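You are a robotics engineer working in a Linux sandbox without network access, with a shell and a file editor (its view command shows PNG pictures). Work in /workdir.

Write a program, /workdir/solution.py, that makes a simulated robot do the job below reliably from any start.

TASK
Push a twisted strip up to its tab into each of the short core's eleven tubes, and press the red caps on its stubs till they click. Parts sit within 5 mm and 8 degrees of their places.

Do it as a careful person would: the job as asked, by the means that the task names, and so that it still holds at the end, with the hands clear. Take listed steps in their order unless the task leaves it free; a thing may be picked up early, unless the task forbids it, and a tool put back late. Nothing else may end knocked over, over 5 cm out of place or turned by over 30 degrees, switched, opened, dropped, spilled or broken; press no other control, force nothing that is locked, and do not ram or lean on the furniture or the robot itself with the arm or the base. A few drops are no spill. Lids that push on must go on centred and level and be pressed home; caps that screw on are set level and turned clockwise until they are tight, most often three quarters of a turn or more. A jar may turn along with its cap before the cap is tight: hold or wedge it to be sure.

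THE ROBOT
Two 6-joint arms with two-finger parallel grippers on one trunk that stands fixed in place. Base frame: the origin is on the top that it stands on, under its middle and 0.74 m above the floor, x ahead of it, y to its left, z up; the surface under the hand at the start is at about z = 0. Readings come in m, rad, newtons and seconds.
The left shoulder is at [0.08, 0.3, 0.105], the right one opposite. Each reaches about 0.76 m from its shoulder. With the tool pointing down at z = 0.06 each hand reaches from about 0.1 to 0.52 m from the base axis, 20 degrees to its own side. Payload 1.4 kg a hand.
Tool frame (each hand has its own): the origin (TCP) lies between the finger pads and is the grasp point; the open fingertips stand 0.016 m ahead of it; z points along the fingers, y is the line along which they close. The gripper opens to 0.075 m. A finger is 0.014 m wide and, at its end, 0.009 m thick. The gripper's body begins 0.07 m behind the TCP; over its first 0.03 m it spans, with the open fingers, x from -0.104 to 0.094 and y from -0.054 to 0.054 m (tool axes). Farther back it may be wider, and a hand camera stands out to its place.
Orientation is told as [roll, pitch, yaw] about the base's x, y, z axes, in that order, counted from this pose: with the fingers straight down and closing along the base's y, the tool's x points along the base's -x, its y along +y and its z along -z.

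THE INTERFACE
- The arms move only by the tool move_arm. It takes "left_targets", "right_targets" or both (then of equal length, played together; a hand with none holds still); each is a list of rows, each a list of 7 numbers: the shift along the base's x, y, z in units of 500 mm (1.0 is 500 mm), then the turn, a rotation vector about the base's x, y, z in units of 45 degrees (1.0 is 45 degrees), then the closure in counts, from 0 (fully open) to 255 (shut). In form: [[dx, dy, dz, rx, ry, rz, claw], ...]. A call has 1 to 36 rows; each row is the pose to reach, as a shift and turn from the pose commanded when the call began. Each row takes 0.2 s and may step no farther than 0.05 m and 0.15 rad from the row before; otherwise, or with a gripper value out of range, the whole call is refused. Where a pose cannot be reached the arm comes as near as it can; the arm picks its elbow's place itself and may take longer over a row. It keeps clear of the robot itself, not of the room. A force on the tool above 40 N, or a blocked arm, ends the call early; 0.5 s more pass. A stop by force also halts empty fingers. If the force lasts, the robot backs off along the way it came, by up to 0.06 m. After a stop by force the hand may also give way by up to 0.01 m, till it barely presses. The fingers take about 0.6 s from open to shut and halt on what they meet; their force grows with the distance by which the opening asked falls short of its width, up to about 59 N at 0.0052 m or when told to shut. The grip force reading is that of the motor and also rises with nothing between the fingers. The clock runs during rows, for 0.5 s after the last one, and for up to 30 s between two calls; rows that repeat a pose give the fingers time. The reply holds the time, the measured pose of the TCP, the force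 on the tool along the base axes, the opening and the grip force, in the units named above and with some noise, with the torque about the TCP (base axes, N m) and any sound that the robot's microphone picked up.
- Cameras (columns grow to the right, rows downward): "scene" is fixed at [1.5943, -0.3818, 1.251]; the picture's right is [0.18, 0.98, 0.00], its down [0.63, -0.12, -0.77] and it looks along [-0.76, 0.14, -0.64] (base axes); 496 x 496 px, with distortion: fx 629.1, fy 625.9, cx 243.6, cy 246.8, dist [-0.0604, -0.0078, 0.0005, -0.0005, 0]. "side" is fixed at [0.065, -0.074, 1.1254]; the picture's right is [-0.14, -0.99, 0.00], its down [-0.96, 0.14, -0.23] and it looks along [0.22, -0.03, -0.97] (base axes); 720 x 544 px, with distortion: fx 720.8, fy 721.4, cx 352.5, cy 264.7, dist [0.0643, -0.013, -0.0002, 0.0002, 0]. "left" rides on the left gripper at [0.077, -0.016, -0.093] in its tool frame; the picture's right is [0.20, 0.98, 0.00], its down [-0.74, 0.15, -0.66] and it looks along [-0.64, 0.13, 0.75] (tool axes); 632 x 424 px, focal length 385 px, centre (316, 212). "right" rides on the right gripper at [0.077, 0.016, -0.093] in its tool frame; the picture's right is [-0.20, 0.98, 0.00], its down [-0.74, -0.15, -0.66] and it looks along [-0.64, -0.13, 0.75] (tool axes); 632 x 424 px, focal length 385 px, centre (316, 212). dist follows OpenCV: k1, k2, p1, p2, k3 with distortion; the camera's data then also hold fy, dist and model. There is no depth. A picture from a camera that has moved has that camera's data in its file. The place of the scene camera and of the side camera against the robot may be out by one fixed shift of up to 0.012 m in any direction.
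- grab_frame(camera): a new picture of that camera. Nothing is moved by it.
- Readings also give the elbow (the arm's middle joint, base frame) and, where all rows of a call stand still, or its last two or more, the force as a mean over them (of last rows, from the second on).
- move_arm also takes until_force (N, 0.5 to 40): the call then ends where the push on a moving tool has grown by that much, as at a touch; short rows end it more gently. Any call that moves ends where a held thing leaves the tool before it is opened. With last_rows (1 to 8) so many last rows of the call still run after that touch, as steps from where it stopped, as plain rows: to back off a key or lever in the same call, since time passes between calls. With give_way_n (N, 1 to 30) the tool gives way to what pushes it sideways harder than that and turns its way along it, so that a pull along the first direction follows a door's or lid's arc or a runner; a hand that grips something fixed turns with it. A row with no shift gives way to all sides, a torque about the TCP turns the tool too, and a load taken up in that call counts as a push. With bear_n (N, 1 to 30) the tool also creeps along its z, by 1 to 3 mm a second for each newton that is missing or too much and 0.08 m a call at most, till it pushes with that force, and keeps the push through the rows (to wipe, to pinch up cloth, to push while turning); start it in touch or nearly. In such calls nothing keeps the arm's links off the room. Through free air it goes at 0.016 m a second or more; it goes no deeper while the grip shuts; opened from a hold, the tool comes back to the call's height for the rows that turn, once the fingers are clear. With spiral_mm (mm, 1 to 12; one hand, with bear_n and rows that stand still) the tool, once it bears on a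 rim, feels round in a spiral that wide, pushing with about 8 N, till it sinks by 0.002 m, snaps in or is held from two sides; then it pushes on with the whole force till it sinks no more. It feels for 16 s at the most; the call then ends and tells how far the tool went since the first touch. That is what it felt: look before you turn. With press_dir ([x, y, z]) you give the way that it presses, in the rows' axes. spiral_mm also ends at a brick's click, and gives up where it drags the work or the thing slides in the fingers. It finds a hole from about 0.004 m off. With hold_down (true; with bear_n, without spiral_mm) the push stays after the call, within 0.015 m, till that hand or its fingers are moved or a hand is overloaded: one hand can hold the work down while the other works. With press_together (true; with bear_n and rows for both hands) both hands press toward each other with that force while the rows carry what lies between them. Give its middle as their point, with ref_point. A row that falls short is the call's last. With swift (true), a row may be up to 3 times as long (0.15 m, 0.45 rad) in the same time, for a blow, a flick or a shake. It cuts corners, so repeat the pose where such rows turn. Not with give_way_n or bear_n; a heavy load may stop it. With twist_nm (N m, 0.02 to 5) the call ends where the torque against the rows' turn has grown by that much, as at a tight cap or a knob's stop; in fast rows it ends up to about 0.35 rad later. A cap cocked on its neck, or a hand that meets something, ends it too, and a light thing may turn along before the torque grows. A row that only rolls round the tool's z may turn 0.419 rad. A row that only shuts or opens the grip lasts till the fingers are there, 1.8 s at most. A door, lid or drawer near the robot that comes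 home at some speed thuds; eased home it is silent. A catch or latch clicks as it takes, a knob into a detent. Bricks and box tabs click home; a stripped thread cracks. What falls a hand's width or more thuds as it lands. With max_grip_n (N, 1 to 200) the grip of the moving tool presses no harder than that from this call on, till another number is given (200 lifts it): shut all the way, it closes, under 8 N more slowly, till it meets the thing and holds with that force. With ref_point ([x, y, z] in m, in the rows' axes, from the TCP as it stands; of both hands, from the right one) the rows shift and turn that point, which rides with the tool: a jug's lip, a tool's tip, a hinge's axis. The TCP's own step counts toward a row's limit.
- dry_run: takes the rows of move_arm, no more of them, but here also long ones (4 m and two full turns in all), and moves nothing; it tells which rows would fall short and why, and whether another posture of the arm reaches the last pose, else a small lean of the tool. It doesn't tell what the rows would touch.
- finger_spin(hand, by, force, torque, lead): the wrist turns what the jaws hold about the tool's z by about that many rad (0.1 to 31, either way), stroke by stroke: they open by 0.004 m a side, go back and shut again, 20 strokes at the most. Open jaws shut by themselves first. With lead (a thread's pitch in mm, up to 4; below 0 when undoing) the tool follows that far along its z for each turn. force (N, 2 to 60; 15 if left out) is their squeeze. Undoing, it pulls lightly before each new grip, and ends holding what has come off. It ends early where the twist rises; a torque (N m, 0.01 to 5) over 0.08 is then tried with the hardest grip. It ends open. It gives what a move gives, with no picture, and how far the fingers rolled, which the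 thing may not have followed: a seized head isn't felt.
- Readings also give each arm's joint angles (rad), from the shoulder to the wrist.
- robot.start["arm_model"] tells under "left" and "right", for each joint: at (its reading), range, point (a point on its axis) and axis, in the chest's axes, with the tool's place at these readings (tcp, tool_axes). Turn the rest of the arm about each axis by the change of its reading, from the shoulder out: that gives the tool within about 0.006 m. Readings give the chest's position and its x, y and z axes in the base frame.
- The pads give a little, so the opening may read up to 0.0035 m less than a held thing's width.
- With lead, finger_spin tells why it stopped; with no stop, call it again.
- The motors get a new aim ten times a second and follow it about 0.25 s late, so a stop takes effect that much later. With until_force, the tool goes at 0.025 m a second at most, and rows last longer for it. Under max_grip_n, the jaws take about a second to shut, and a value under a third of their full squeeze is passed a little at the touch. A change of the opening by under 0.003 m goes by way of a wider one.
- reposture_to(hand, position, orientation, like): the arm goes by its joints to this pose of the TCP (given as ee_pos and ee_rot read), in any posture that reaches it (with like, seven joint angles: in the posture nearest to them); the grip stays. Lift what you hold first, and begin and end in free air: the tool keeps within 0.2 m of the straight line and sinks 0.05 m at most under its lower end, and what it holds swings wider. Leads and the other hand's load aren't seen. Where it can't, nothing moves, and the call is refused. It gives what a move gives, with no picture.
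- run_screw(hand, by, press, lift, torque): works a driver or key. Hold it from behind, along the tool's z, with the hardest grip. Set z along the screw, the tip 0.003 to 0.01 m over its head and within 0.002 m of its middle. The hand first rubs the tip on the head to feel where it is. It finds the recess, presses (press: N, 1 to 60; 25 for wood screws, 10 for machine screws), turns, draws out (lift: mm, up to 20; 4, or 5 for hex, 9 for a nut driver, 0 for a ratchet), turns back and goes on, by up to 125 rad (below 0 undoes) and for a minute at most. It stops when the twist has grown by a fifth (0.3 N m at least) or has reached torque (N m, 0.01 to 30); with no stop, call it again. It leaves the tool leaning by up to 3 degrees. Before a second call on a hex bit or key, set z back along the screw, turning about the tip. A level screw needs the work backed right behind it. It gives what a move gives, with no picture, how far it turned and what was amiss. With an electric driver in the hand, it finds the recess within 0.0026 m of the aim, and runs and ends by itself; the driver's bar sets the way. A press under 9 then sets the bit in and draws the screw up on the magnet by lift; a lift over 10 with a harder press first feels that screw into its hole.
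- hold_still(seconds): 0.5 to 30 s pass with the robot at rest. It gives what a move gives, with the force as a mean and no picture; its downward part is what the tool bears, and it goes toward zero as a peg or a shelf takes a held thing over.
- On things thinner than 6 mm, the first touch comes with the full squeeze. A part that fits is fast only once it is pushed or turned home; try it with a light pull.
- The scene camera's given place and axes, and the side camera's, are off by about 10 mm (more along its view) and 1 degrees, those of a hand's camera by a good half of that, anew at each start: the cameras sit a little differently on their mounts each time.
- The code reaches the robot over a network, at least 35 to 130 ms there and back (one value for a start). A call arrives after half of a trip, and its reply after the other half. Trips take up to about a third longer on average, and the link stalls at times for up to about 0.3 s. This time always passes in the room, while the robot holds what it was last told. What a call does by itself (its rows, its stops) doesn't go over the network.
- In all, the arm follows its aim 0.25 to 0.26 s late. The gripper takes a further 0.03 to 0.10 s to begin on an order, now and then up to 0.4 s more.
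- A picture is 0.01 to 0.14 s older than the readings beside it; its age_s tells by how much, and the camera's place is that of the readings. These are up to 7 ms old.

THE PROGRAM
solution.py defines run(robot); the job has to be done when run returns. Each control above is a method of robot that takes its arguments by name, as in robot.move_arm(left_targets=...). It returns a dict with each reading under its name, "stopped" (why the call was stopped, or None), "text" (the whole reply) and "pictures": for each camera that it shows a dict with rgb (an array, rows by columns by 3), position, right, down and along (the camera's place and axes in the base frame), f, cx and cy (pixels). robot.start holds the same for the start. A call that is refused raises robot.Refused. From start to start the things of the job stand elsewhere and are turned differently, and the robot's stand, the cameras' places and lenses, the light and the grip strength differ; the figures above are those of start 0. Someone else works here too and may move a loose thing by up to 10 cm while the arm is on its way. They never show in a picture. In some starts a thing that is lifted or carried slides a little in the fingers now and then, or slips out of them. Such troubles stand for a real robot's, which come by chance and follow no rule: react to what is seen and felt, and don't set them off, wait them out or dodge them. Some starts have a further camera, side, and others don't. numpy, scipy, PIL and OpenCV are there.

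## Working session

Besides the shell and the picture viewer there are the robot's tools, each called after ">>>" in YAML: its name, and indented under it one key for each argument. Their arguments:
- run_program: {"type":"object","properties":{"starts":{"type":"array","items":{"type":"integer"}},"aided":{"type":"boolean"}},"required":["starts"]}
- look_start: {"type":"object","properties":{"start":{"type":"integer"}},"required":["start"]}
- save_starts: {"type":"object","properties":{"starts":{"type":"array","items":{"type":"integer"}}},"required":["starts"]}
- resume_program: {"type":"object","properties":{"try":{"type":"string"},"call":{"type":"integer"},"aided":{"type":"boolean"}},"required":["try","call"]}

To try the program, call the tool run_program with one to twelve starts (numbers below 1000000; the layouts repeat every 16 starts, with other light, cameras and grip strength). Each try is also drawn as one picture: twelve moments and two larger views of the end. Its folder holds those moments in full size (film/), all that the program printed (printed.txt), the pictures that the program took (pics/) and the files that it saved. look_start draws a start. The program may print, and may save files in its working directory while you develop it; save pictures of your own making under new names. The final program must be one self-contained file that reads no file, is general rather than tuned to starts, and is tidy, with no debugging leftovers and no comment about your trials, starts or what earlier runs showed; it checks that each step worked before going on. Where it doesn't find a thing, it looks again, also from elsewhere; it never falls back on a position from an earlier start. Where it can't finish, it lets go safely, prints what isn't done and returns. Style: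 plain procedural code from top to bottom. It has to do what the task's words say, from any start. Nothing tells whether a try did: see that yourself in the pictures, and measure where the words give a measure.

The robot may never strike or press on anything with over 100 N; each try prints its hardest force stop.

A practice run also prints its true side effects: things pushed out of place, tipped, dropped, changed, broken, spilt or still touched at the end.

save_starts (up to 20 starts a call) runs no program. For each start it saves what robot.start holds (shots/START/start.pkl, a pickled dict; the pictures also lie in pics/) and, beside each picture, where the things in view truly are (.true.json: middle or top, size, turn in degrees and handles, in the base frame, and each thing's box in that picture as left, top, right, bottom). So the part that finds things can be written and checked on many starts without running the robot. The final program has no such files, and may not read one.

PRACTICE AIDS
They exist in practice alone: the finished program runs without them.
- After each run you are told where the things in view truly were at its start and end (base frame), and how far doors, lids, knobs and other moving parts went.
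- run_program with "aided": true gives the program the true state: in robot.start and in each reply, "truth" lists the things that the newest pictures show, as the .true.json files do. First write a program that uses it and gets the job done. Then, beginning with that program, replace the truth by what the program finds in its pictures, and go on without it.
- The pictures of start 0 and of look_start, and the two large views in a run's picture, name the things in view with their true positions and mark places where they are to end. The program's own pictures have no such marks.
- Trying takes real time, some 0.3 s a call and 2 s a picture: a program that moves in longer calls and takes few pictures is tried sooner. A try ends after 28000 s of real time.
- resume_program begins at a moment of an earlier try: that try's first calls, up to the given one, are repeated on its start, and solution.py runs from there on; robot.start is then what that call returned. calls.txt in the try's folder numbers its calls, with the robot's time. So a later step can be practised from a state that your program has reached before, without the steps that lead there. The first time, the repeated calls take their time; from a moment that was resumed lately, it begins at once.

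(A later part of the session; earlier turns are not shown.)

```bash
cd /workdir/dev; wc -l p*.py; cat p1_base.py p2_see.py
```

```text
  194 p1_base.py
  217 p2_see.py
  215 p3_strip.py
  131 p4_map.py
  286 p5_move.py
   85 p6_find.py
  271 p7_strips.py
  245 p8_insert.py
   69 p9_caps.py
   45 p9_main.py
 1758 total
"""Push eleven twisted strips into the short core's tubes, then press the red caps onto its stubs.

The hand cameras calibrate both arms on the core and map the loose parts. One hand holds a strip
by its tab while the other hand's camera guides it into the tube.
"""
import itertools

import cv2
import numpy as np
from scipy.spatial import cKDTree
from scipy.spatial.distance import cdist
from scipy.spatial.transform import Rotation

HANDS = ("left", "right")
SIDE = {"left": 1.0, "right": -1.0}
OTHER = {"left": "right", "right": "left"}
EX, EY, EZ = np.eye(3)
DOWN = np.diag([-1.0, 1.0, -1.0])
DEG = np.pi / 180

# The arm: link lengths, the forearm's bend, the tool's offset from the roll axis, joint ranges.
UPPER, FORE, BEND, WRIST, TOOL, CRANK = 0.264, 0.2522, 0.2402, 0.074, 0.166, 0.0443
Q_LOW = np.array([-2.0, -1.535, 0.035, -1.535, -1.535, -2.059])
Q_HIGH = np.array([2.0, 2.059, 3.054, 1.535, 1.535, 2.059])
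FULL_OPENING, FINGER_TIP = 0.075, 0.013
# A finger's cross-sections in the tool frame: z, the x of its sloping back, its thickness.
FINGER = np.array([(0.012, -0.006, 0.0025), (-0.014, -0.027, 0.007), (-0.033, -0.043, 0.0145),
                   (-0.048, -0.062, 0.021), (-0.058, -0.097, 0.027), (-0.070, -0.097, 0.029)])

# The core. Its frame lies in the middle mouth, with x along the tubes and z up.
TUBES, TUBE_PITCH, TUBE_RADIUS, TUBE_Z = 11, 0.028, 0.0105, 0.045
MOUTHS = np.outer(5 - np.arange(TUBES), EY) * TUBE_PITCH
LABEL = (0.0476, 0.0778, -0.0901, -0.0198, 0.0214)
STUBS, STUB_TOP, COLLAR_TOP = ((0.0565, 0.135), (0.0565, -0.135)), 0.0855, 0.071
# Boxes in its frame, with z from the table: body, brackets, clamp, stubs; the racks' plates and combs.
FIXTURES = np.array([[(0, 0.12), (-0.166, 0.166), (0, 0.067)], [(0, 0.115), (-0.192, 0.192), (0, 0.03)],
                     [(0.085, 0.16), (-0.016, 0.016), (0, 0.11)]]
                    + [[(x - 0.01, x + 0.01), (y - 0.01, y + 0.01), (0, STUB_TOP)] for x, y in STUBS]
                    + [[x, y, (0, z)] for y in ((0.198, 0.403), (-0.37, -0.198))
                       for x, z in (((-0.103, 0.067), 0.008), ((-0.074, -0.048), 0.025), ((0.011, 0.055), 0.029))])
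RACKED_Z, WALL = 0.03, 0.6

# All that the program knows: readings, commands, calibration and the map of the parts.
W = {}


# ---------------------------------------------------------------- geometry

def rot(v):
    return cv2.Rodrigues(np.asarray(v, float))[0]


def rotvec(R):
    return Rotation.from_matrix(R).as_rotvec()


def pose(R=np.eye(3), p=(0, 0, 0)):
    T = np.eye(4)
    T[:3, :3], T[:3, 3] = R, p
    return T


def inv(T):
    return pose(T[:3, :3].T, -T[:3, :3].T @ T[:3, 3])


def apply(T, X):
    return np.asarray(X) @ T[:3, :3].T + T[:3, 3]


def nudge(T, x):
    """T moved by a shift and a turn that are given in its own axes."""
    return T @ pose(rot(x[3:6]), x[:3])


def gap(A, B):
    """The shift and turn, in A's axes, that lead from A to B."""
    D = inv(A) @ B
    return np.r_[D[:3, 3], rotvec(D[:3, :3])]


def shifted(T, d):
    return pose(T[:3, :3], T[:3, 3] + d)


def unit(v):
    return v / (np.linalg.norm(v, axis=-1, keepdims=True) + 1e-12)


def heading(T):
    return np.arctan2(T[1, 0], T[0, 0])


def wrap(a, period=2 * np.pi):
    return (a + period / 2) % period - period / 2


# ---------------------------------------------------------------- kinematics

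def arm_chain(h, q):
    """The tool's pose, and the shoulder, elbow, pitch joint and wrist centre."""
    pitch = q[1] + q[2] + q[3]
    angles = np.array([q[1], q[1] + q[2] - BEND, pitch])
    lengths = np.array([UPPER, FORE, WRIST])
    out = 0.02 + np.r_[0, np.cumsum(lengths * np.sin(angles))]
    up = 0.105 + np.r_[0, np.cumsum(lengths * np.cos(angles))]
    joints = np.c_[0.06 + out * np.cos(q[0]), 0.3 * SIDE[h] + out * np.sin(q[0]), up]
    R = rot(EZ * q[0]) @ rot(EY * pitch) @ rot(EX * q[4]) @ rot(EZ * q[5])
    return pose(R, joints[3] + R @ (CRANK, 0, TOOL)), joints


def fk(h, q):
    return arm_chain(h, q)[0]


def ik(h, T):
    """Joint angles for a tool pose, whatever their ranges; None where it is too far."""
    R = T[:3, :3]
    w = T[:3, 3] - R @ (CRANK, 0, TOOL) - (0.06, 0.3 * SIDE[h], 0.105)
    turn = np.arctan2(w[1], w[0])
    M = rot(-EZ * turn) @ R
    pitch = np.arctan2(M[0, 2], M[2, 2]) % (2 * np.pi)
    out = np.hypot(w[0], w[1]) - 0.02 - WRIST * np.sin(pitch)
    up = w[2] - WRIST * np.cos(pitch)
    c = (out ** 2 + up ** 2 - UPPER ** 2 - FORE ** 2) / (2 * UPPER * FORE)
    if abs(c) >= 1:
        return None
    elbow = np.arccos(c)
    lean = np.arctan2(out, up) - np.arctan2(FORE * np.sin(elbow), UPPER + FORE * np.cos(elbow))
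    return np.array([turn, lean, elbow + BEND, pitch - lean - elbow - BEND,
                     -np.arcsin(np.clip(M[1, 2], -1, 1)), np.arctan2(M[1, 0], M[1, 1])])


def read_pose(h):
    r = W["reply"]
    return pose(Rotation.from_euler("xyz", r[h + "_ee_rot"]).as_matrix() @ DOWN, r[h + "_ee_pos"])


def given_pose(picture):
    u, _, vt = np.linalg.svd(np.c_[picture["right"], picture["down"], picture["along"]])
    return pose(u @ vt, picture["position"])


# ---------------------------------------------------------------- calibration
# Unknowns: for each arm six joint offsets and six errors of its camera's mount; the core's x, y, yaw.

def offsets(h, x=None):
    k = 12 * HANDS.index(h)
    return (W["cal"] if x is None else x)[k:k + 6]


def mount(h, x=None):
    k = 12 * HANDS.index(h) + 6
    return nudge(W["mount"][h], (W["cal"] if x is None else x)[k:k + 6])


def camera_pose(h, q, x=None):
    return fk(h, q + offsets(h, x)) @ mount(h, x)


def core_pose(x=None):
    cx, cy, yaw = (W["cal"] if x is None else x)[24:]
    return pose(rot(EZ * yaw), (cx, cy, TUBE_Z))


def start_calibration(start):
    arm = np.r_[np.array([0.7, 1.2, 1.0, 1.5, 1.6, 1.6]) * DEG, 0.004, 0.004, 0.008, [0.5 * DEG] * 3]
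    W["mount"] = {h: inv(read_pose(h)) @ given_pose(start["pictures"][h]) for h in HANDS}
    W["cal"] = np.r_[np.zeros(24), 0.33, -0.1, 0.0]
    W["cov"] = np.diag(np.r_[arm, arm, 0.3, 0.3, 0.3] ** 2)
    W["tints"] = {h: [] for h in HANDS}


def slopes(f, x):
    return np.array([(f(x + 1e-6 * e) - f(x - 1e-6 * e)) / 2e-6 for e in np.eye(len(x))]).T


def learn(residual, noise):
    """An iterated Kalman update of the calibration from a residual that should be zero."""
    x = W["cal"]
    for _ in range(3):
        J = slopes(residual, x)
        gain = W["cov"] @ J.T @ np.linalg.inv(J @ W["cov"] @ J.T + noise)
        x = W["cal"] - gain @ (residual(x) + J @ (W["cal"] - x))
    keep = np.eye(len(x)) - gain @ J
    W["cal"], W["cov"] = x, keep @ W["cov"] @ keep.T + gain @ noise @ gain.T


def joint_play(view, T):
    """The covariance that the joints' play gives to a pose T measured in this view."""
    h, q = view["hand"], view["q"]
    seen = inv(camera_pose(h, q)) @ T
    J = slopes(lambda d: gap(T, camera_pose(h, q + d) @ seen), np.zeros(6))
    return J @ np.diag((np.array([0.2, 0.1, 0.1, 0.15, 0.2, 0.2]) * DEG) ** 2) @ J.T


# ---------------------------------------------------------------- pictures

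def make_view(h, picture, opening):
    q = ik(h, given_pose(picture) @ inv(W["mount"][h]))
    rgb = cv2.GaussianBlur(picture["rgb"].astype(np.float32), (0, 0), 0.7)
    view = {"hand": h, "q": q, "T": camera_pose(h, q), "rgb": rgb, "grey": rgb.mean(2),
            "f": picture["f"], "centre": np.array([picture["cx"], picture["cy"]])}
    hidden = np.ones(rgb.shape[:2], np.uint8)
    hidden[1:-1, 1:-1] = 0
    for part in hand_parts(opening):
        cover(view, hidden, apply(fk(h, q + offsets(h)), part))
    view["free"] = 1 - cv2.dilate(hidden, np.ones((7, 7))).astype(np.float32)
    add_colours(view)
    return view


def hand_parts(opening):
    """The fingers and their rail as convex pieces, each given by its corners in the tool frame."""
    parts = [np.array(list(itertools.product((-0.098, 0.010), (-0.053, 0.053), (-0.068, -0.096))))]
    for side in (1, -1):
        for pair in zip(FINGER, FINGER[1:]):
            parts.append(np.array([(x, side * (opening / 2 + y), z) for z, back, thick in pair
                                   for x in (back, 0.008) for y in (0, thick)]))
    return parts


def cover(view, mask, corners):
    """Paint a convex body into a mask."""
    if apply(inv(view["T"]), corners)[:, 2].min() > 0.005:
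        cv2.fillConvexPoly(mask, cv2.convexHull(np.round(project(view, corners)).astype(np.int32)), 1)


def project(view, X, T=np.eye(4)):
    Y = apply(inv(view["T"]) @ T, X)
    return Y[..., :2] / np.maximum(Y[..., 2:], 0.01) * view["f"] + view["centre"]


def on_plane(view, uv, z):
    """Where the rays through pixels meet the level plane at height z."""
    uv = np.asarray(uv, float)
    rays = np.concatenate([(uv - view["centre"]) / view["f"], np.ones(uv.shape[:-1] + (1,))], -1)
    rays = rays @ view["T"][:3, :3].T
    return view["T"][:3, 3] + rays * (z - view["T"][2, 3]) / np.minimum(rays[..., 2:], -1e-3)


def sample(image, uv):
    """Values between pixels; zero outside the picture."""
    flat = np.clip(uv, -9, 9999).reshape(-1, 2).astype(np.float32)
    rows = np.resize(flat, (len(flat) // 1024 + 1, 1024, 2))
    values = cv2.remap(image, rows, None, cv2.INTER_LINEAR).reshape((-1,) + image.shape[2:])
    return values[:len(flat)].reshape(uv.shape[:-1] + image.shape[2:])


def edge_normals(view, T, X, along, outward):
    """Pixels of edge points, and the normals there that point to the side of `outward`."""
    uv = project(view, X, T)
    n = unit(project(view, X + 1e-4 * along, T) - uv)[:, ::-1] * (1, -1)
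    return uv, n * np.sign(np.sum(n * (project(view, X + 1e-4 * outward, T) - uv), 1))[:, None]


def find_edges(image, uv, n, reach):
    """How far along each normal the image rises most steeply, and by how much a pixel."""
    s = np.arange(-reach - 0.5, reach + 0.6, 0.25)
    values = sample(image, uv[:, None] + s[:, None] * n[:, None])
    rise, s = values[:, 4:] - values[:, :-4], s[2:-2]
    if rise.ndim == 3:
        rise = np.linalg.norm(rise, axis=2)
    best = np.argmax(rise * np.exp(-0.5 * (s / reach) ** 2), 1)
    strength = rise[np.arange(len(best)), best]
    weight = np.clip(rise - 0.5 * strength[:, None], 0, None) * (abs(s - s[best, None]) < 1.6) + 1e-9
    return weight @ s / weight.sum(1), strength


def edge_slopes(view, T, X, n):
    """How edge points move along their normals, in pixels, as T is nudged."""
    C = inv(view["T"]) @ T
    Y = apply(C, X)
    pull = np.c_[n, -np.sum(n * Y[:, :2], 1) / Y[:, 2]] * view["f"] / Y[:, 2:] @ C[:3, :3]
    return np.c_[pull, np.cross(X, pull)]


def fit_outline(views, T, measure, cov, reaches, prior=None):
    """Fit a pose to edges. measure(view, T, reach) gives points, normals, misses and weights.

    A seventh unknown is the swelling of outlines by blur. Returns the pose, what the pictures
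    alone tell about it (an information matrix) and the share of edge points that agree.
    """
    prior = T if prior is None else prior
    stiffness = np.zeros((7, 7))
    stiffness[:6, :6], stiffness[6, 6] = np.linalg.inv(cov), 1 / 0.3 ** 2
    swell, info, agree = 0.0, np.zeros((7, 7)), 0.0
    for reach in reaches:
        found = [(view,) + measure(view, T, reach) for view in views]
        J = np.vstack([np.c_[edge_slopes(v, T, X, n), np.ones(len(X))] for v, X, n, _, _ in found])
        miss = np.concatenate([f[3] for f in found]) - swell
        trust = np.concatenate([f[4] for f in found])
        x = np.zeros(7)
        for scale in (0.5, 0.3, 0.2):
            weight = trust / (1 + ((miss - J @ x) / (0.2 + scale * reach)) ** 2) ** 2
            info = J.T @ (J * weight[:, None])
            pull = J.T @ (weight * miss) - stiffness @ np.r_[gap(prior, T), swell]
            x = np.linalg.solve(info + stiffness, pull)
        agree = np.sum((abs(miss - J @ x) < 0.8) & (trust > 0)) / max(len(miss), 20)
        T, swell = nudge(T, x), swell + x[6]
    info = info[:6, :6] - np.outer(info[:6, 6], info[6, :6]) / (info[6, 6] + stiffness[6, 6])
    return T, info, agree


# ---------------------------------------------------------------- the core

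def core_edges():
    """Points on the mouths and round the label: place, direction, and the way to the bright side."""
    a = np.arange(28) * 2 * np.pi / 28
    ring = np.tile(np.c_[0 * a, np.cos(a), np.sin(a)], (TUBES, 1))
    X, along, bright = [np.repeat(MOUTHS, 28, 0) + TUBE_RADIUS * ring], [np.cross(EX, ring)], [ring]
    x0, x1, y0, y1, z = LABEL
    corners = np.array([(x0, y0, z), (x1, y0, z), (x1, y1, z), (x0, y1, z)])
    for p, q in zip(corners, np.roll(corners, -1, 0)):
        s = np.linspace(0.08, 0.92, int(np.linalg.norm(q - p) / 0.0025))[:, None]
        X.append(p + s * (q - p))
        along.append(0 * s + unit(q - p))
        bright.append(0 * s + np.cross(EZ, unit(q - p)))
    return np.vstack(X), np.vstack(along), np.vstack(bright)


def measure_core(view, T, reach):
    X, along, bright = core_edges()
    uv, n = edge_normals(view, T, X, along, bright)
    tabs = np.zeros(view["grey"].shape, np.uint8)
    for mouth in MOUTHS[W["filled"]]:
        cover(view, tabs, apply(T, mouth + list(itertools.product((-0.023, 0), (-0.003, 0.003), (-0.014, 0.012)))))
    use = (sample(view["free"], uv) > 0.99) & (sample(tabs, uv) == 0)
    miss, strength = find_edges(view["grey"], uv[use], n[use], reach)
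    return X[use], n[use], miss, np.clip(strength / 2 - 0.7, 0, 1)


def dark_ovals(view):
    """Middle and longer axis, in pixels, of all that looks like a tube's mouth."""
    ovals = []
    for level in np.geomspace(130, 10, 26):
        outlines = cv2.findContours((view["grey"] < level).astype(np.uint8), cv2.RETR_LIST,
                                    cv2.CHAIN_APPROX_NONE)[0]
        for c in outlines:
            if not 20 < len(c) < 300 or cv2.contourArea(c, True) > -35:
                continue
            middle, (a, b), angle = cv2.fitEllipse(c)
            if not 0 < b < 4 * a or any(np.hypot(*(o[:2] - middle)) < a / 2 for o in ovals):
                continue
            radii = np.hypot(*((c[:, 0] - middle) @ rot(EZ * angle * DEG)[:2, :2] / (a / 2, b / 2)).T)
            if np.std(radii) * a / 2 < 0.5 + 0.01 * a and abs(radii.mean() - 1) < 0.03:
                ovals.append(np.array([*middle, b]))
    return np.array(ovals).reshape(-1, 3)


def row_of_mouths(view):
    """Pixels and places of the longest evenly spaced row of mouths, from left to right."""
    ovals = dark_ovals(view)
    X = on_plane(view, ovals[:, :2], TUBE_Z)
    size = ovals[:, 2] * apply(inv(view["T"]), X)[:, 2] / view["f"]
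    keep = (size > 0.013) & (size < 0.034)
    uv, X, best = ovals[keep, :2], X[keep], []
    for i, j in itertools.permutations(range(len(X)), 2):
        d = X[j] - X[i]
        if abs(np.linalg.norm(d) - TUBE_PITCH) > 0.01 or d[1] > -abs(d[0]):
            continue
        row = [i, j]
        while len(row) <= TUBES:
            off = np.linalg.norm(X - (2 * X[row[-1]] - X[row[-2]]), axis=1)
            if off.min() > 0.005:
                break
            row.append(off.argmin())
        best = max(best, row, key=len)
    return uv[best], X[best]


def core_spread(view):
    """How far the core may seem out of place in this view, as a covariance."""
    T, h, q = core_pose(), view["hand"], view["q"]
    J = slopes(lambda x: gap(T, view["T"] @ inv(camera_pose(h, q, x)) @ core_pose(x)), W["cal"])
    return J @ W["cov"] @ J.T + joint_play(view, T)


def match_mouths(view):
    """The core's pose as the mouths' middles give it, or None if it's unclear which is which."""
    uv, X = row_of_mouths(view)
    if len(uv) < 5:
        return None
    T, cov = core_pose(), core_spread(view)
    place = 5 - apply(inv(T), X)[:, 1] / TUBE_PITCH - np.arange(len(X))
    first = 0 if len(uv) == TUBES else int(round(place.mean()))
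    if len(uv) != TUBES and (cov[1, 1] > 0.005 ** 2 or not 0 <= first <= TUBES - len(uv)):
        return None
    mouths, x = MOUTHS[first:first + len(uv)], np.zeros(6)
    for _ in range(6):
        J = slopes(lambda d: project(view, mouths, nudge(T, d)).ravel(), x)
        miss = (uv - project(view, mouths, nudge(T, x))).ravel() + J @ x
        x = np.linalg.solve(J.T @ J + np.linalg.inv(cov), J.T @ miss)
    return nudge(T, x)


def sight_core(view, afresh=False):
    """Find the core in a view, refine the calibration, and set the view's pose by the core."""
    guess = match_mouths(view) if afresh else core_pose()
    if guess is None:
        return False
    spread = 4 * core_spread(view)
    T, info, agree = fit_outline([view], guess, measure_core, spread, (5, 4, 3, 2, 1.5, 1.5), core_pose())
    noise = np.linalg.inv(info + np.eye(6)) + np.diag([0.0002] * 3 + [0.002] * 3) ** 2
    W["dbg"] = agree, np.sqrt(np.diag(noise))  #DBG
    if agree < 0.35 or np.trace(noise[:3, :3]) > 0.004 ** 2:
        return False
    h, q, seen = view["hand"], view["q"], inv(view["T"]) @ T
    learn(lambda x: gap(core_pose(x), camera_pose(h, q, x) @ seen), noise + joint_play(view, T))
    view["T"] = core_pose() @ inv(seen)
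    return True
```

```bash
cd /workdir/dev; cat p3_strip.py p4_map.py
```

```text
# ---------------------------------------------------------------- strips
# A strip's frame lies in its middle, with x toward the tip and z across the tab.

TIP, TAB_END, SHOULDER, TWIST_START, HALF_TURN = 0.071, -0.071, -0.049, -0.045, 0.040
HALF_WIDTH, HALF_TAB, HALF_THICK, HALF_TAB_THICK = 0.009, 0.012, 0.0007, 0.001
TAPER_START, HALF_TIP = 0.063, 0.006
LEFT_HANDED = 1.0


def twist(x):
    return LEFT_HANDED * np.pi * np.maximum(x - TWIST_START, 0) / HALF_TURN


def half_width(x):
    return np.where(x < SHOULDER, HALF_TAB, np.interp(x, (TAPER_START, TIP), (HALF_WIDTH, HALF_TIP)))


def strip_point(x, across):
    """The point at x along a strip and at -1 to 1 across it."""
    r = across * half_width(x)
    return np.stack([x + 0 * r, r * np.sin(twist(x)), r * np.cos(twist(x))], -1)


def strip_edges():
    """Points on a strip's rim: place, direction, the way out of the sheet, the sheet's normal."""
    xs = np.r_[np.arange(-0.069, -0.050, 0.002), np.arange(-0.047, 0.0705, 0.002)]
    X, along, out = [], [], []
    for side in (1, -1):
        X.append(strip_point(xs, side))
        along.append(unit(strip_point(xs + 1e-4, side) - X[-1]))
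        out.append(unit(X[-1] * (0, 1, 1)))
    for x, across, way in ((TAB_END, np.linspace(-0.85, 0.85, 11), -EX),
                           (SHOULDER - 1e-6, np.array([-0.88, 0.88]), EX),
                           (TIP, np.array([-0.5, 0, 0.5]), EX)):
        X.append(strip_point(np.full(len(across), x), across))
        along.append(0 * X[-1] + unit(strip_point(np.array(x), 1) * (0, 1, 1)))
        out.append(0 * X[-1] + way)
    X, along, out = np.vstack(X), np.vstack(along), np.vstack(out)
    return X, along, out, unit(np.cross(along, out))


STRIP_EDGES = strip_edges()
STATIONS = np.r_[TAB_END, SHOULDER - 1e-6, SHOULDER, np.linspace(TWIST_START, TIP, 39)]
STRIP_RIMS = np.stack([strip_point(STATIONS, s) for s in (1, 0, -1)], 1)
STRIP_SHAPE = np.vstack([strip_point(np.linspace(TAB_END, TIP, 27), s) for s in (1, 0, -1)])


def draw_strip(view, T, canvas, value=1):
    uv = np.round(np.clip(project(view, STRIP_RIMS, T), -999, 1999) * 8).astype(np.int32)
    for k in range(len(uv) - 1):
        for j in (0, 1):
            cv2.fillPoly(canvas, [uv[[k, k, k + 1, k + 1], [j, j + 1, j + 1, j]]], value, shift=3)
    return canvas


def add_colours(view):
    """Balance the colours on the green mat, and tell for each pixel how much bare metal it shows."""
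    rgb = view["rgb"] + 1
    tint = np.log(rgb[..., ::2] / rgb[..., 1:2])
    green = (tint[..., 0] < -0.17) & (tint.sum(2) < -0.3) & (rgb[..., 1] > 35) & (view["free"] > 0)
    tints = W["tints"][view["hand"]]
    if green.sum() > 5000:
        tints.append(np.median(tint[green], 0))
    white = np.exp(np.median(tints, 0) + (0.33, 0.075)) if tints else (1, 1)
    r, g, b = rgb[..., 0] / np.float32(white[0]), rgb[..., 1], rgb[..., 2] / np.float32(white[1])
    metal = np.minimum.reduce([(r - 0.72 * g) / 0.28, (b - 0.78 * g) / 0.22, (g - 0.6 * r) / 0.4, g])
    view["metal"] = np.maximum(metal, 0)
    view["pure"] = view["metal"] / g
    view["red"] = np.clip((r - 1.4 * np.maximum(g, b)) / (r + 10), 0, 1)
    view["mat"] = ((r < 0.85 * g) & (b > 0.8 * g)).astype(np.float32)


def measure_strip(view, T, reach):
    X, along, out, normal = STRIP_EDGES
    eye = unit(apply(inv(T), view["T"][:3, 3]) - X)
    thick = np.where(X[:, :1] < SHOULDER, HALF_TAB_THICK, HALF_THICK)
    X = np.vstack([X + thick * normal, X - thick * normal])
    along, out, eye = np.tile(along, (2, 1)), np.tile(out, (2, 1)), np.tile(eye, (2, 1))
    normal = np.vstack([normal, -normal])
    rim_seen, face_seen = np.sum(out * eye, 1), np.sum(normal * eye, 1)
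    uv, n = edge_normals(view, T, X, along, out + normal)
    covered = sample(draw_strip(view, T, np.zeros(view["grey"].shape, np.uint8)), uv + 1.8 * n) > 0
    outline = (rim_seen > 0) != (face_seen > 0)
    use = (outline & ~covered | (rim_seen > 0.8)) & (sample(view["free"], uv) > 0.99) & ~in_core(apply(T, X))
    miss, strength = find_edges(-view["metal"], uv[use], n[use], reach)
    return X[use], n[use], miss, np.clip((strength - 3) / 12, 0, 1)


def strip_support(view, T):
    """Millimetres of this strip's outline that the picture bears out, and that it could show."""
    X, _, miss, weight = measure_strip(view, T, 1.5)
    return 2 * np.sum(weight * np.exp(-(miss / 0.9) ** 2)), 2 * len(X)


def strip_guesses(view, skip):
    """Likely poses, from blobs of metal that line up like a strip's lobes."""
    pure = np.where(view["free"] > 0, np.where(skip, 0, np.clip(2.5 * view["pure"] - 1, -1, 1)), 0)
    pure = pure.astype(np.float32)
    lobe = 0.007 * view["f"] / view["T"][2, 3]
    bright = np.clip(view["metal"] / (np.median(view["grey"]) + 10), 0, 1) * (pure > 0)
    blobs = cv2.GaussianBlur(bright, (0, 0), 0.45 * lobe) - cv2.GaussianBlur(bright, (0, 0), 1.6 * lobe)
    peaks = (blobs == cv2.dilate(blobs, np.ones((int(2 * lobe) | 1,) * 2))) & (blobs > 0.12)
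    rows, cols = np.nonzero(peaks)
    order = np.argsort(-blobs[rows, cols])[:40]
    yaw, roll = (g.ravel() for g in np.meshgrid(np.arange(72) * 5 * DEG, np.arange(6) * 30 * DEG))
    xs = np.arange(-0.068, 0.069, 0.004)
    guesses = []
    for uv in np.c_[cols, rows][order]:
        best = []
        for z in (0.009, 0.028):
            spot = on_plane(view, uv, z)
            if not on_mat(spot):
                continue
            axis = np.c_[np.cos(yaw), np.sin(yaw), 0 * yaw]
            side = unit(np.cross(view["T"][:3, 3] - spot, axis))
            tab = np.cos(roll)[:, None] * np.cross(axis, side) + np.sin(roll)[:, None] * side
            R = np.stack([axis, np.cross(tab, axis), tab], 2)
            lobe_x = wrap(TWIST_START + HALF_TURN * (0.5 - LEFT_HANDED * roll / np.pi) - 0.01, HALF_TURN) + 0.01
            middle = spot - lobe_x[:, None] * axis
            spine = middle[:, None] + xs[:, None] * axis[:, None]
            rim = np.einsum("hij,xj->hxi", R, strip_point(xs, 1))
            wide = abs(np.einsum("hxi,hi->hx", rim, side))[..., None]
            margin = (wide + 0.0035) * side[:, None]
            inside = sum(sample(pure, project(view, spine + s * rim)) for s in (-0.5, 0.5))
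            outside = sum(sample(pure, project(view, spine + s * margin)) for s in (-1, 1))
            score = np.sum((inside + 0.6) * (0.15 + wide[..., 0] / 0.009) - 0.5 * (outside + 2), 1) / len(xs)
            best += [(score[k], pose(R[k], middle[k])) for k in np.argsort(-score)[:1]]
        if best and max(b[0] for b in best) > 0.05:
            guesses.append(max(best, key=lambda b: b[0]))
    return [g[1] for g in sorted(guesses, key=lambda g: -g[0])]


def spread(T, along, across, up, roll, tilt, yaw):
    """A strip's covariance from spreads (m, degrees) that are told as for a strip lying level."""
    side = unit(np.cross(EZ, T[:3, 0]))
    R = np.kron(np.eye(2), T[:3, :3].T @ np.c_[T[:3, 0], side, np.cross(T[:3, 0], side)])
    return R @ np.diag(np.array([along, across, up, roll * DEG, tilt * DEG, yaw * DEG]) ** 2) @ R.T


def look_alikes(T):
    """Poses that put the lobes in the same places: slid along the screw, and end for end."""
    flipped = nudge(T, (0, 0, 0, 0, 0, np.pi))
    flipped = nudge(flipped, (0, 0, 0, -2 * twist(0.0), 0, 0))
    return [nudge(S, (d, 0, 0, -LEFT_HANDED * np.pi * d / HALF_TURN, 0, 0))
            for S, shifts in ((T, (-0.04, -0.02, -0.01, 0.01, 0.02, 0.04)), (flipped, np.arange(-0.02, 0.061, 0.01)))
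            for d in shifts]


def fit_strip(views, T, rough=True):
    """The best pose near T, whichever end is the tab; with its support and information."""
    def fitted(S, reaches):
        S, info, _ = fit_outline(views, S, measure_strip, spread(S, 0.004, 0.004, 0.006, 20, 5, 5), reaches)
        return sum(strip_support(v, S)[0] for v in views), S, info

    best = fitted(T, (7, 5, 4, 3, 2, 1.5) if rough else (4, 3, 2, 1.5))
    for _ in range(2):
        rivals = sorted(look_alikes(best[1]), key=lambda S: -sum(strip_support(v, S)[0] for v in views))
        rival = max((fitted(S, (4, 3, 2, 1.5)) for S in rivals[:3]), key=lambda r: r[0])
        if rival[0] <= best[0] + 2:
            break
        best = rival
    return best


def on_mat(p):
    x, y, _ = apply(inv(core_pose()), p)
    return -0.34 < x < 0.22 and abs(y) < 0.61 and not (-0.002 < x < 0.2 and abs(y) < 0.175)


def in_core(X):
    Y = apply(inv(core_pose()), X)
    return (Y[:, 0] > -0.002) & (Y[:, 0] < 0.13) & (abs(Y[:, 1]) < 0.16)


def measure_tab(view, T, reach):
    """Edges of a tab in a tube. Its faces mirror the room, so any change of colour counts."""
    eye = apply(inv(T), view["T"][:3, 3]) - (TAB_END, 0, 0)
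    X, along = tab_edges(np.sign(eye[1]))
    uv, n = edge_normals(view, T, X, along, unit(X - X.mean(0)))
    use = sample(view["free"], uv) > 0.99
    miss, strength = find_edges(view["rgb"], uv[use], n[use], reach)
    return X[use], n[use], miss, np.clip((strength - 2) / 5, 0, 1)


def tab_edges(near):
    """Points and directions on a tab's top and rear edges, and on the lower one of its near side."""
    xs, zs = np.linspace(TAB_END + 0.001, SHOULDER - 0.002, 12), np.linspace(-0.9, 0.9, 12) * HALF_TAB
    lines = [(np.c_[xs, 0 * xs + y, 0 * xs + z], EX) for y, z in ((1, 1), (-1, 1), (near, -1))]
    lines += [(np.c_[0 * zs + TAB_END, 0 * zs + y, zs / HALF_TAB], EZ) for y in (1, -1)]
    lines += [(np.array([(TAB_END, y, z) for y in (-0.4, 0, 0.4) for z in (1, -1)]), EY)]
    X = np.vstack([p for p, _ in lines]) * (1, HALF_TAB_THICK, HALF_TAB)
    return X, np.vstack([0 * p + d for p, d in lines])


def find_tab(view, tube, shorts):
    """The pose of the strip in a tube, and the share of its tab's edges that the picture bears out."""
    slope = np.dstack([cv2.Sobel(view["rgb"], -1, *d, scale=1 / 8) * view["free"][..., None] for d in ((1, 0), (0, 1))])
    home = in_tube(tube, 0)
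    X, along = tab_edges(np.sign(apply(inv(home), view["T"][:3, 3])[1]))
    shifts = np.array(list(itertools.product(-shorts, np.arange(-2, 2.1, 0.67) / 1000, (-0.0014,))))
    best = []
    for roll in np.arange(-45, 46, 3) * DEG:
        Y = X @ rot(EX * roll).T + shifts[:, None]
        uv = project(view, Y, home)
        n = unit(project(view, Y + 1e-4 * along @ rot(EX * roll).T, home) - uv)[..., ::-1] * (1, -1)
        g = sample(slope[..., :3].copy(), uv) * n[..., :1] + sample(slope[..., 3:].copy(), uv) * n[..., 1:]
        score = np.sqrt(np.minimum(np.linalg.norm(g, axis=2), 12)).mean(1)
        best.append((score.max(), nudge(home, np.r_[shifts[score.argmax()], roll, 0, 0])))
    T = max(best, key=lambda b: b[0])[1]
    cov = np.diag([0.001, 0.0006, 0.0004, 3 * DEG, 0.2 * DEG, 0.3 * DEG]) ** 2
    T = fit_outline([view], T, measure_tab, cov, (1.5, 1.5, 1.5))[0]
    _, _, miss, weight = measure_tab(view, T, 1.5)
    return T, np.sum(weight * (abs(miss) < 0.8)) / len(X)


# ---------------------------------------------------------------- caps
# A cap's frame lies in its middle, with z up.

CAP_RADIUS, CAP_HEIGHT = 0.012, 0.019
RING = np.c_[np.cos(np.arange(36) * 10 * DEG), np.sin(np.arange(36) * 10 * DEG), np.zeros(36)]
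CAP_RIMS = np.vstack([CAP_RADIUS * RING + s * EZ * CAP_HEIGHT / 2 for s in (1, -1)])
CAP_SHAPE = np.vstack([CAP_RIMS[::3], CAP_RADIUS * RING[::3], CAP_RIMS[:36:6] * (0.5, 0.5, 1)])


def measure_cap(view, T, reach):
    eye = apply(inv(T), view["T"][:3, 3])
    facing = RING @ eye - CAP_RADIUS
    rims = np.r_[(facing > 0) != (eye[2] > CAP_HEIGHT / 2), (facing > 0) != (eye[2] < -CAP_HEIGHT / 2)]
    turn = np.arccos(min(CAP_RADIUS / np.hypot(*eye[:2]), 1))
    flanks = np.repeat([rot(EZ * s * turn) @ unit(eye * (1, 1, 0)) for s in (1, -1)], 6, 0)
    heights = np.tile(np.linspace(-0.4, 0.4, 6), 2) * CAP_HEIGHT
    X = np.vstack([CAP_RIMS[rims], CAP_RADIUS * flanks + np.outer(heights, EZ)])
    along = np.vstack([np.cross(EZ, CAP_RIMS[rims]) / CAP_RADIUS, 0 * flanks + EZ])
    uv, n = edge_normals(view, T, X, along, unit(X))
    use = sample(view["free"], uv) > 0.99
    miss, strength = find_edges(-view["red"], uv[use], n[use], reach)
    return X[use], n[use], miss, np.clip(8 * strength - 0.2, 0, 1)


def fit_cap(view, T, shift=0.005, rise=0.005, tilt=1.0):
    cov = np.diag(np.array([shift, shift, rise, tilt * DEG, tilt * DEG, 0.01 * DEG]) ** 2)
    T, _, agree = fit_outline([view], T, measure_cap, cov, (8, 6, 4, 3, 2, 2))
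    return T, agree


def red_spots(view, z):
    """Where red patches of a cap's size would be, were their middles at height z."""
    _, _, stats, middles = cv2.connectedComponentsWithStats((view["red"] > 0.3).astype(np.uint8))
    spots = on_plane(view, middles[1:], z)
    area = stats[1:, 4] * (apply(inv(view["T"]), spots)[:, 2] / view["f"]) ** 2
    return spots[(area > 0.00015) & (area < 0.0012)]


# ---------------------------------------------------------------- the map of loose parts

SPINE = np.outer(np.linspace(TAB_END, TIP, 15), EX)


def in_sight(view, X):
    """The share of these points that a view shows."""
    ahead = apply(inv(view["T"]), X)[:, 2] > 0.03
    return np.mean((sample(view["free"], project(view, X)) > 0.99) & ahead)


def overlap(A, B):
    """The share of strip A that lies along strip B."""
    X = apply(inv(B) @ A, SPINE)
    return np.mean((np.hypot(X[:, 1], X[:, 2]) < 0.008) & (abs(X[:, 0]) < TIP + 0.005))


def same_strip(view, A, B):
    flat = [pose(T[:3, :3], on_plane(view, project(view, T[:3, 3]), 0.01)) for T in (A, B)]
    return max(overlap(A, B), overlap(*flat)) > 0.3 and abs(A[:3, 0] @ B[:3, 0]) > 0.95


def grounded(view, T, heights):
    """A part set down on what must bear it, given the heights at which it may seem to float.

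    Half of the least is put down to its distance from the eye, half to the arm, which will err alike.
    """
    height = min(heights, key=abs)
    height = height if abs(height) < 0.008 else 0.0
    ray = (T - view["T"])[:3, 3]
    return {"T": shifted(T, -height / 2 * (EZ + ray / min(ray[2], -0.05))), "lift": height / 2, "fails": 0}


def strip_sighting(view, guess, rough):
    """A strip near the guess as this view shows it, or None."""
    support, T, _ = fit_strip([view], guess, rough)
    possible = strip_support(view, T)[1]
    heights = apply(T, SPINE)[:, 2]
    if support < max(110, 0.5 * possible) or not -0.005 < heights.min() < 0.05 or not on_mat(T[:3, 3]):
        return None
    whole = in_sight(view, apply(T, SPINE * 1.06)) == 1
    X, (x, y, _) = apply(T, STRIP_SHAPE), apply(inv(core_pose()), T[:3, 3])
    floats = [np.minimum(fixed_distance(X), X[:, 2]).min()]
    if abs(x) < 0.015 and 0.2 < abs(y) < 0.4 and T[:3, 0] @ core_pose()[:3, 0] > 0.99:
        floats = [T[2, 3] - RACKED_Z] + floats * int(T[2, 3] > 0.036)
    return dict(grounded(view, T, floats), support=support, whole=whole and support > 0.62 * possible)


def merge(view, parts, found, shape, same):
    """Bring a list of parts up to date with a view's sightings; what it should show and doesn't is dropped."""
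    rest, kept = list(parts), []
    for seen in found:
        twins = sorted((p for p in rest if same(p["T"], seen["T"])), key=lambda p: -p["fails"])
        rest = [p for p in rest if not any(p is t for t in twins)]
        if twins and (seen["whole"] or not twins[0]["whole"] and seen["support"] > twins[0]["support"]):
            twins[0].update(seen, fails=twins[0]["fails"])
        kept.append(twins[0] if twins else seen)
    parts[:] = kept + [p for p in rest if in_sight(view, apply(p["T"], shape)) < 0.9]


def map_strips(view):
    found, skip = [], np.zeros(view["grey"].shape, np.uint8)

    def consider(guess, rough):
        seen = strip_sighting(view, guess, rough)
        twins = [s for s in found if seen and same_strip(view, seen["T"], s["T"])]
        if seen and all(seen["support"] > s["support"] for s in twins):
            found[:] = [s for s in found if not any(s is t for t in twins)] + [seen]
            if seen["whole"]:
                draw_strip(view, seen["T"], skip)

    for known in W["strips"]:
        if in_sight(view, apply(known["T"], SPINE)) > 0.6:
            consider(known["T"], True)
    for guess in strip_guesses(view, cv2.dilate(skip, np.ones((5, 5))) > 0):
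        if not any(s["whole"] and same_strip(view, guess, s["T"]) for s in found):
            consider(guess, True)
    merge(view, W["strips"], found, SPINE, lambda A, B: same_strip(view, A, B))


def map_caps(view):
    found = []
    for spot in red_spots(view, CAP_HEIGHT / 2):
        if on_mat(spot):
            T, agree = fit_cap(view, pose(p=spot))
            whole = agree > 0.6 and in_sight(view, apply(T, CAP_RIMS)) == 1
            T = T if whole else pose(p=spot)
            X = apply(T, CAP_SHAPE)
            floats = [np.minimum(fixed_distance(X), X[:, 2]).min()]
            found.append(dict(grounded(view, T, floats), support=agree + 0.01, whole=whole))
    merge(view, W["caps"], found, CAP_RIMS, lambda A, B: np.linalg.norm((A - B)[:2, 3]) < 0.02)
```

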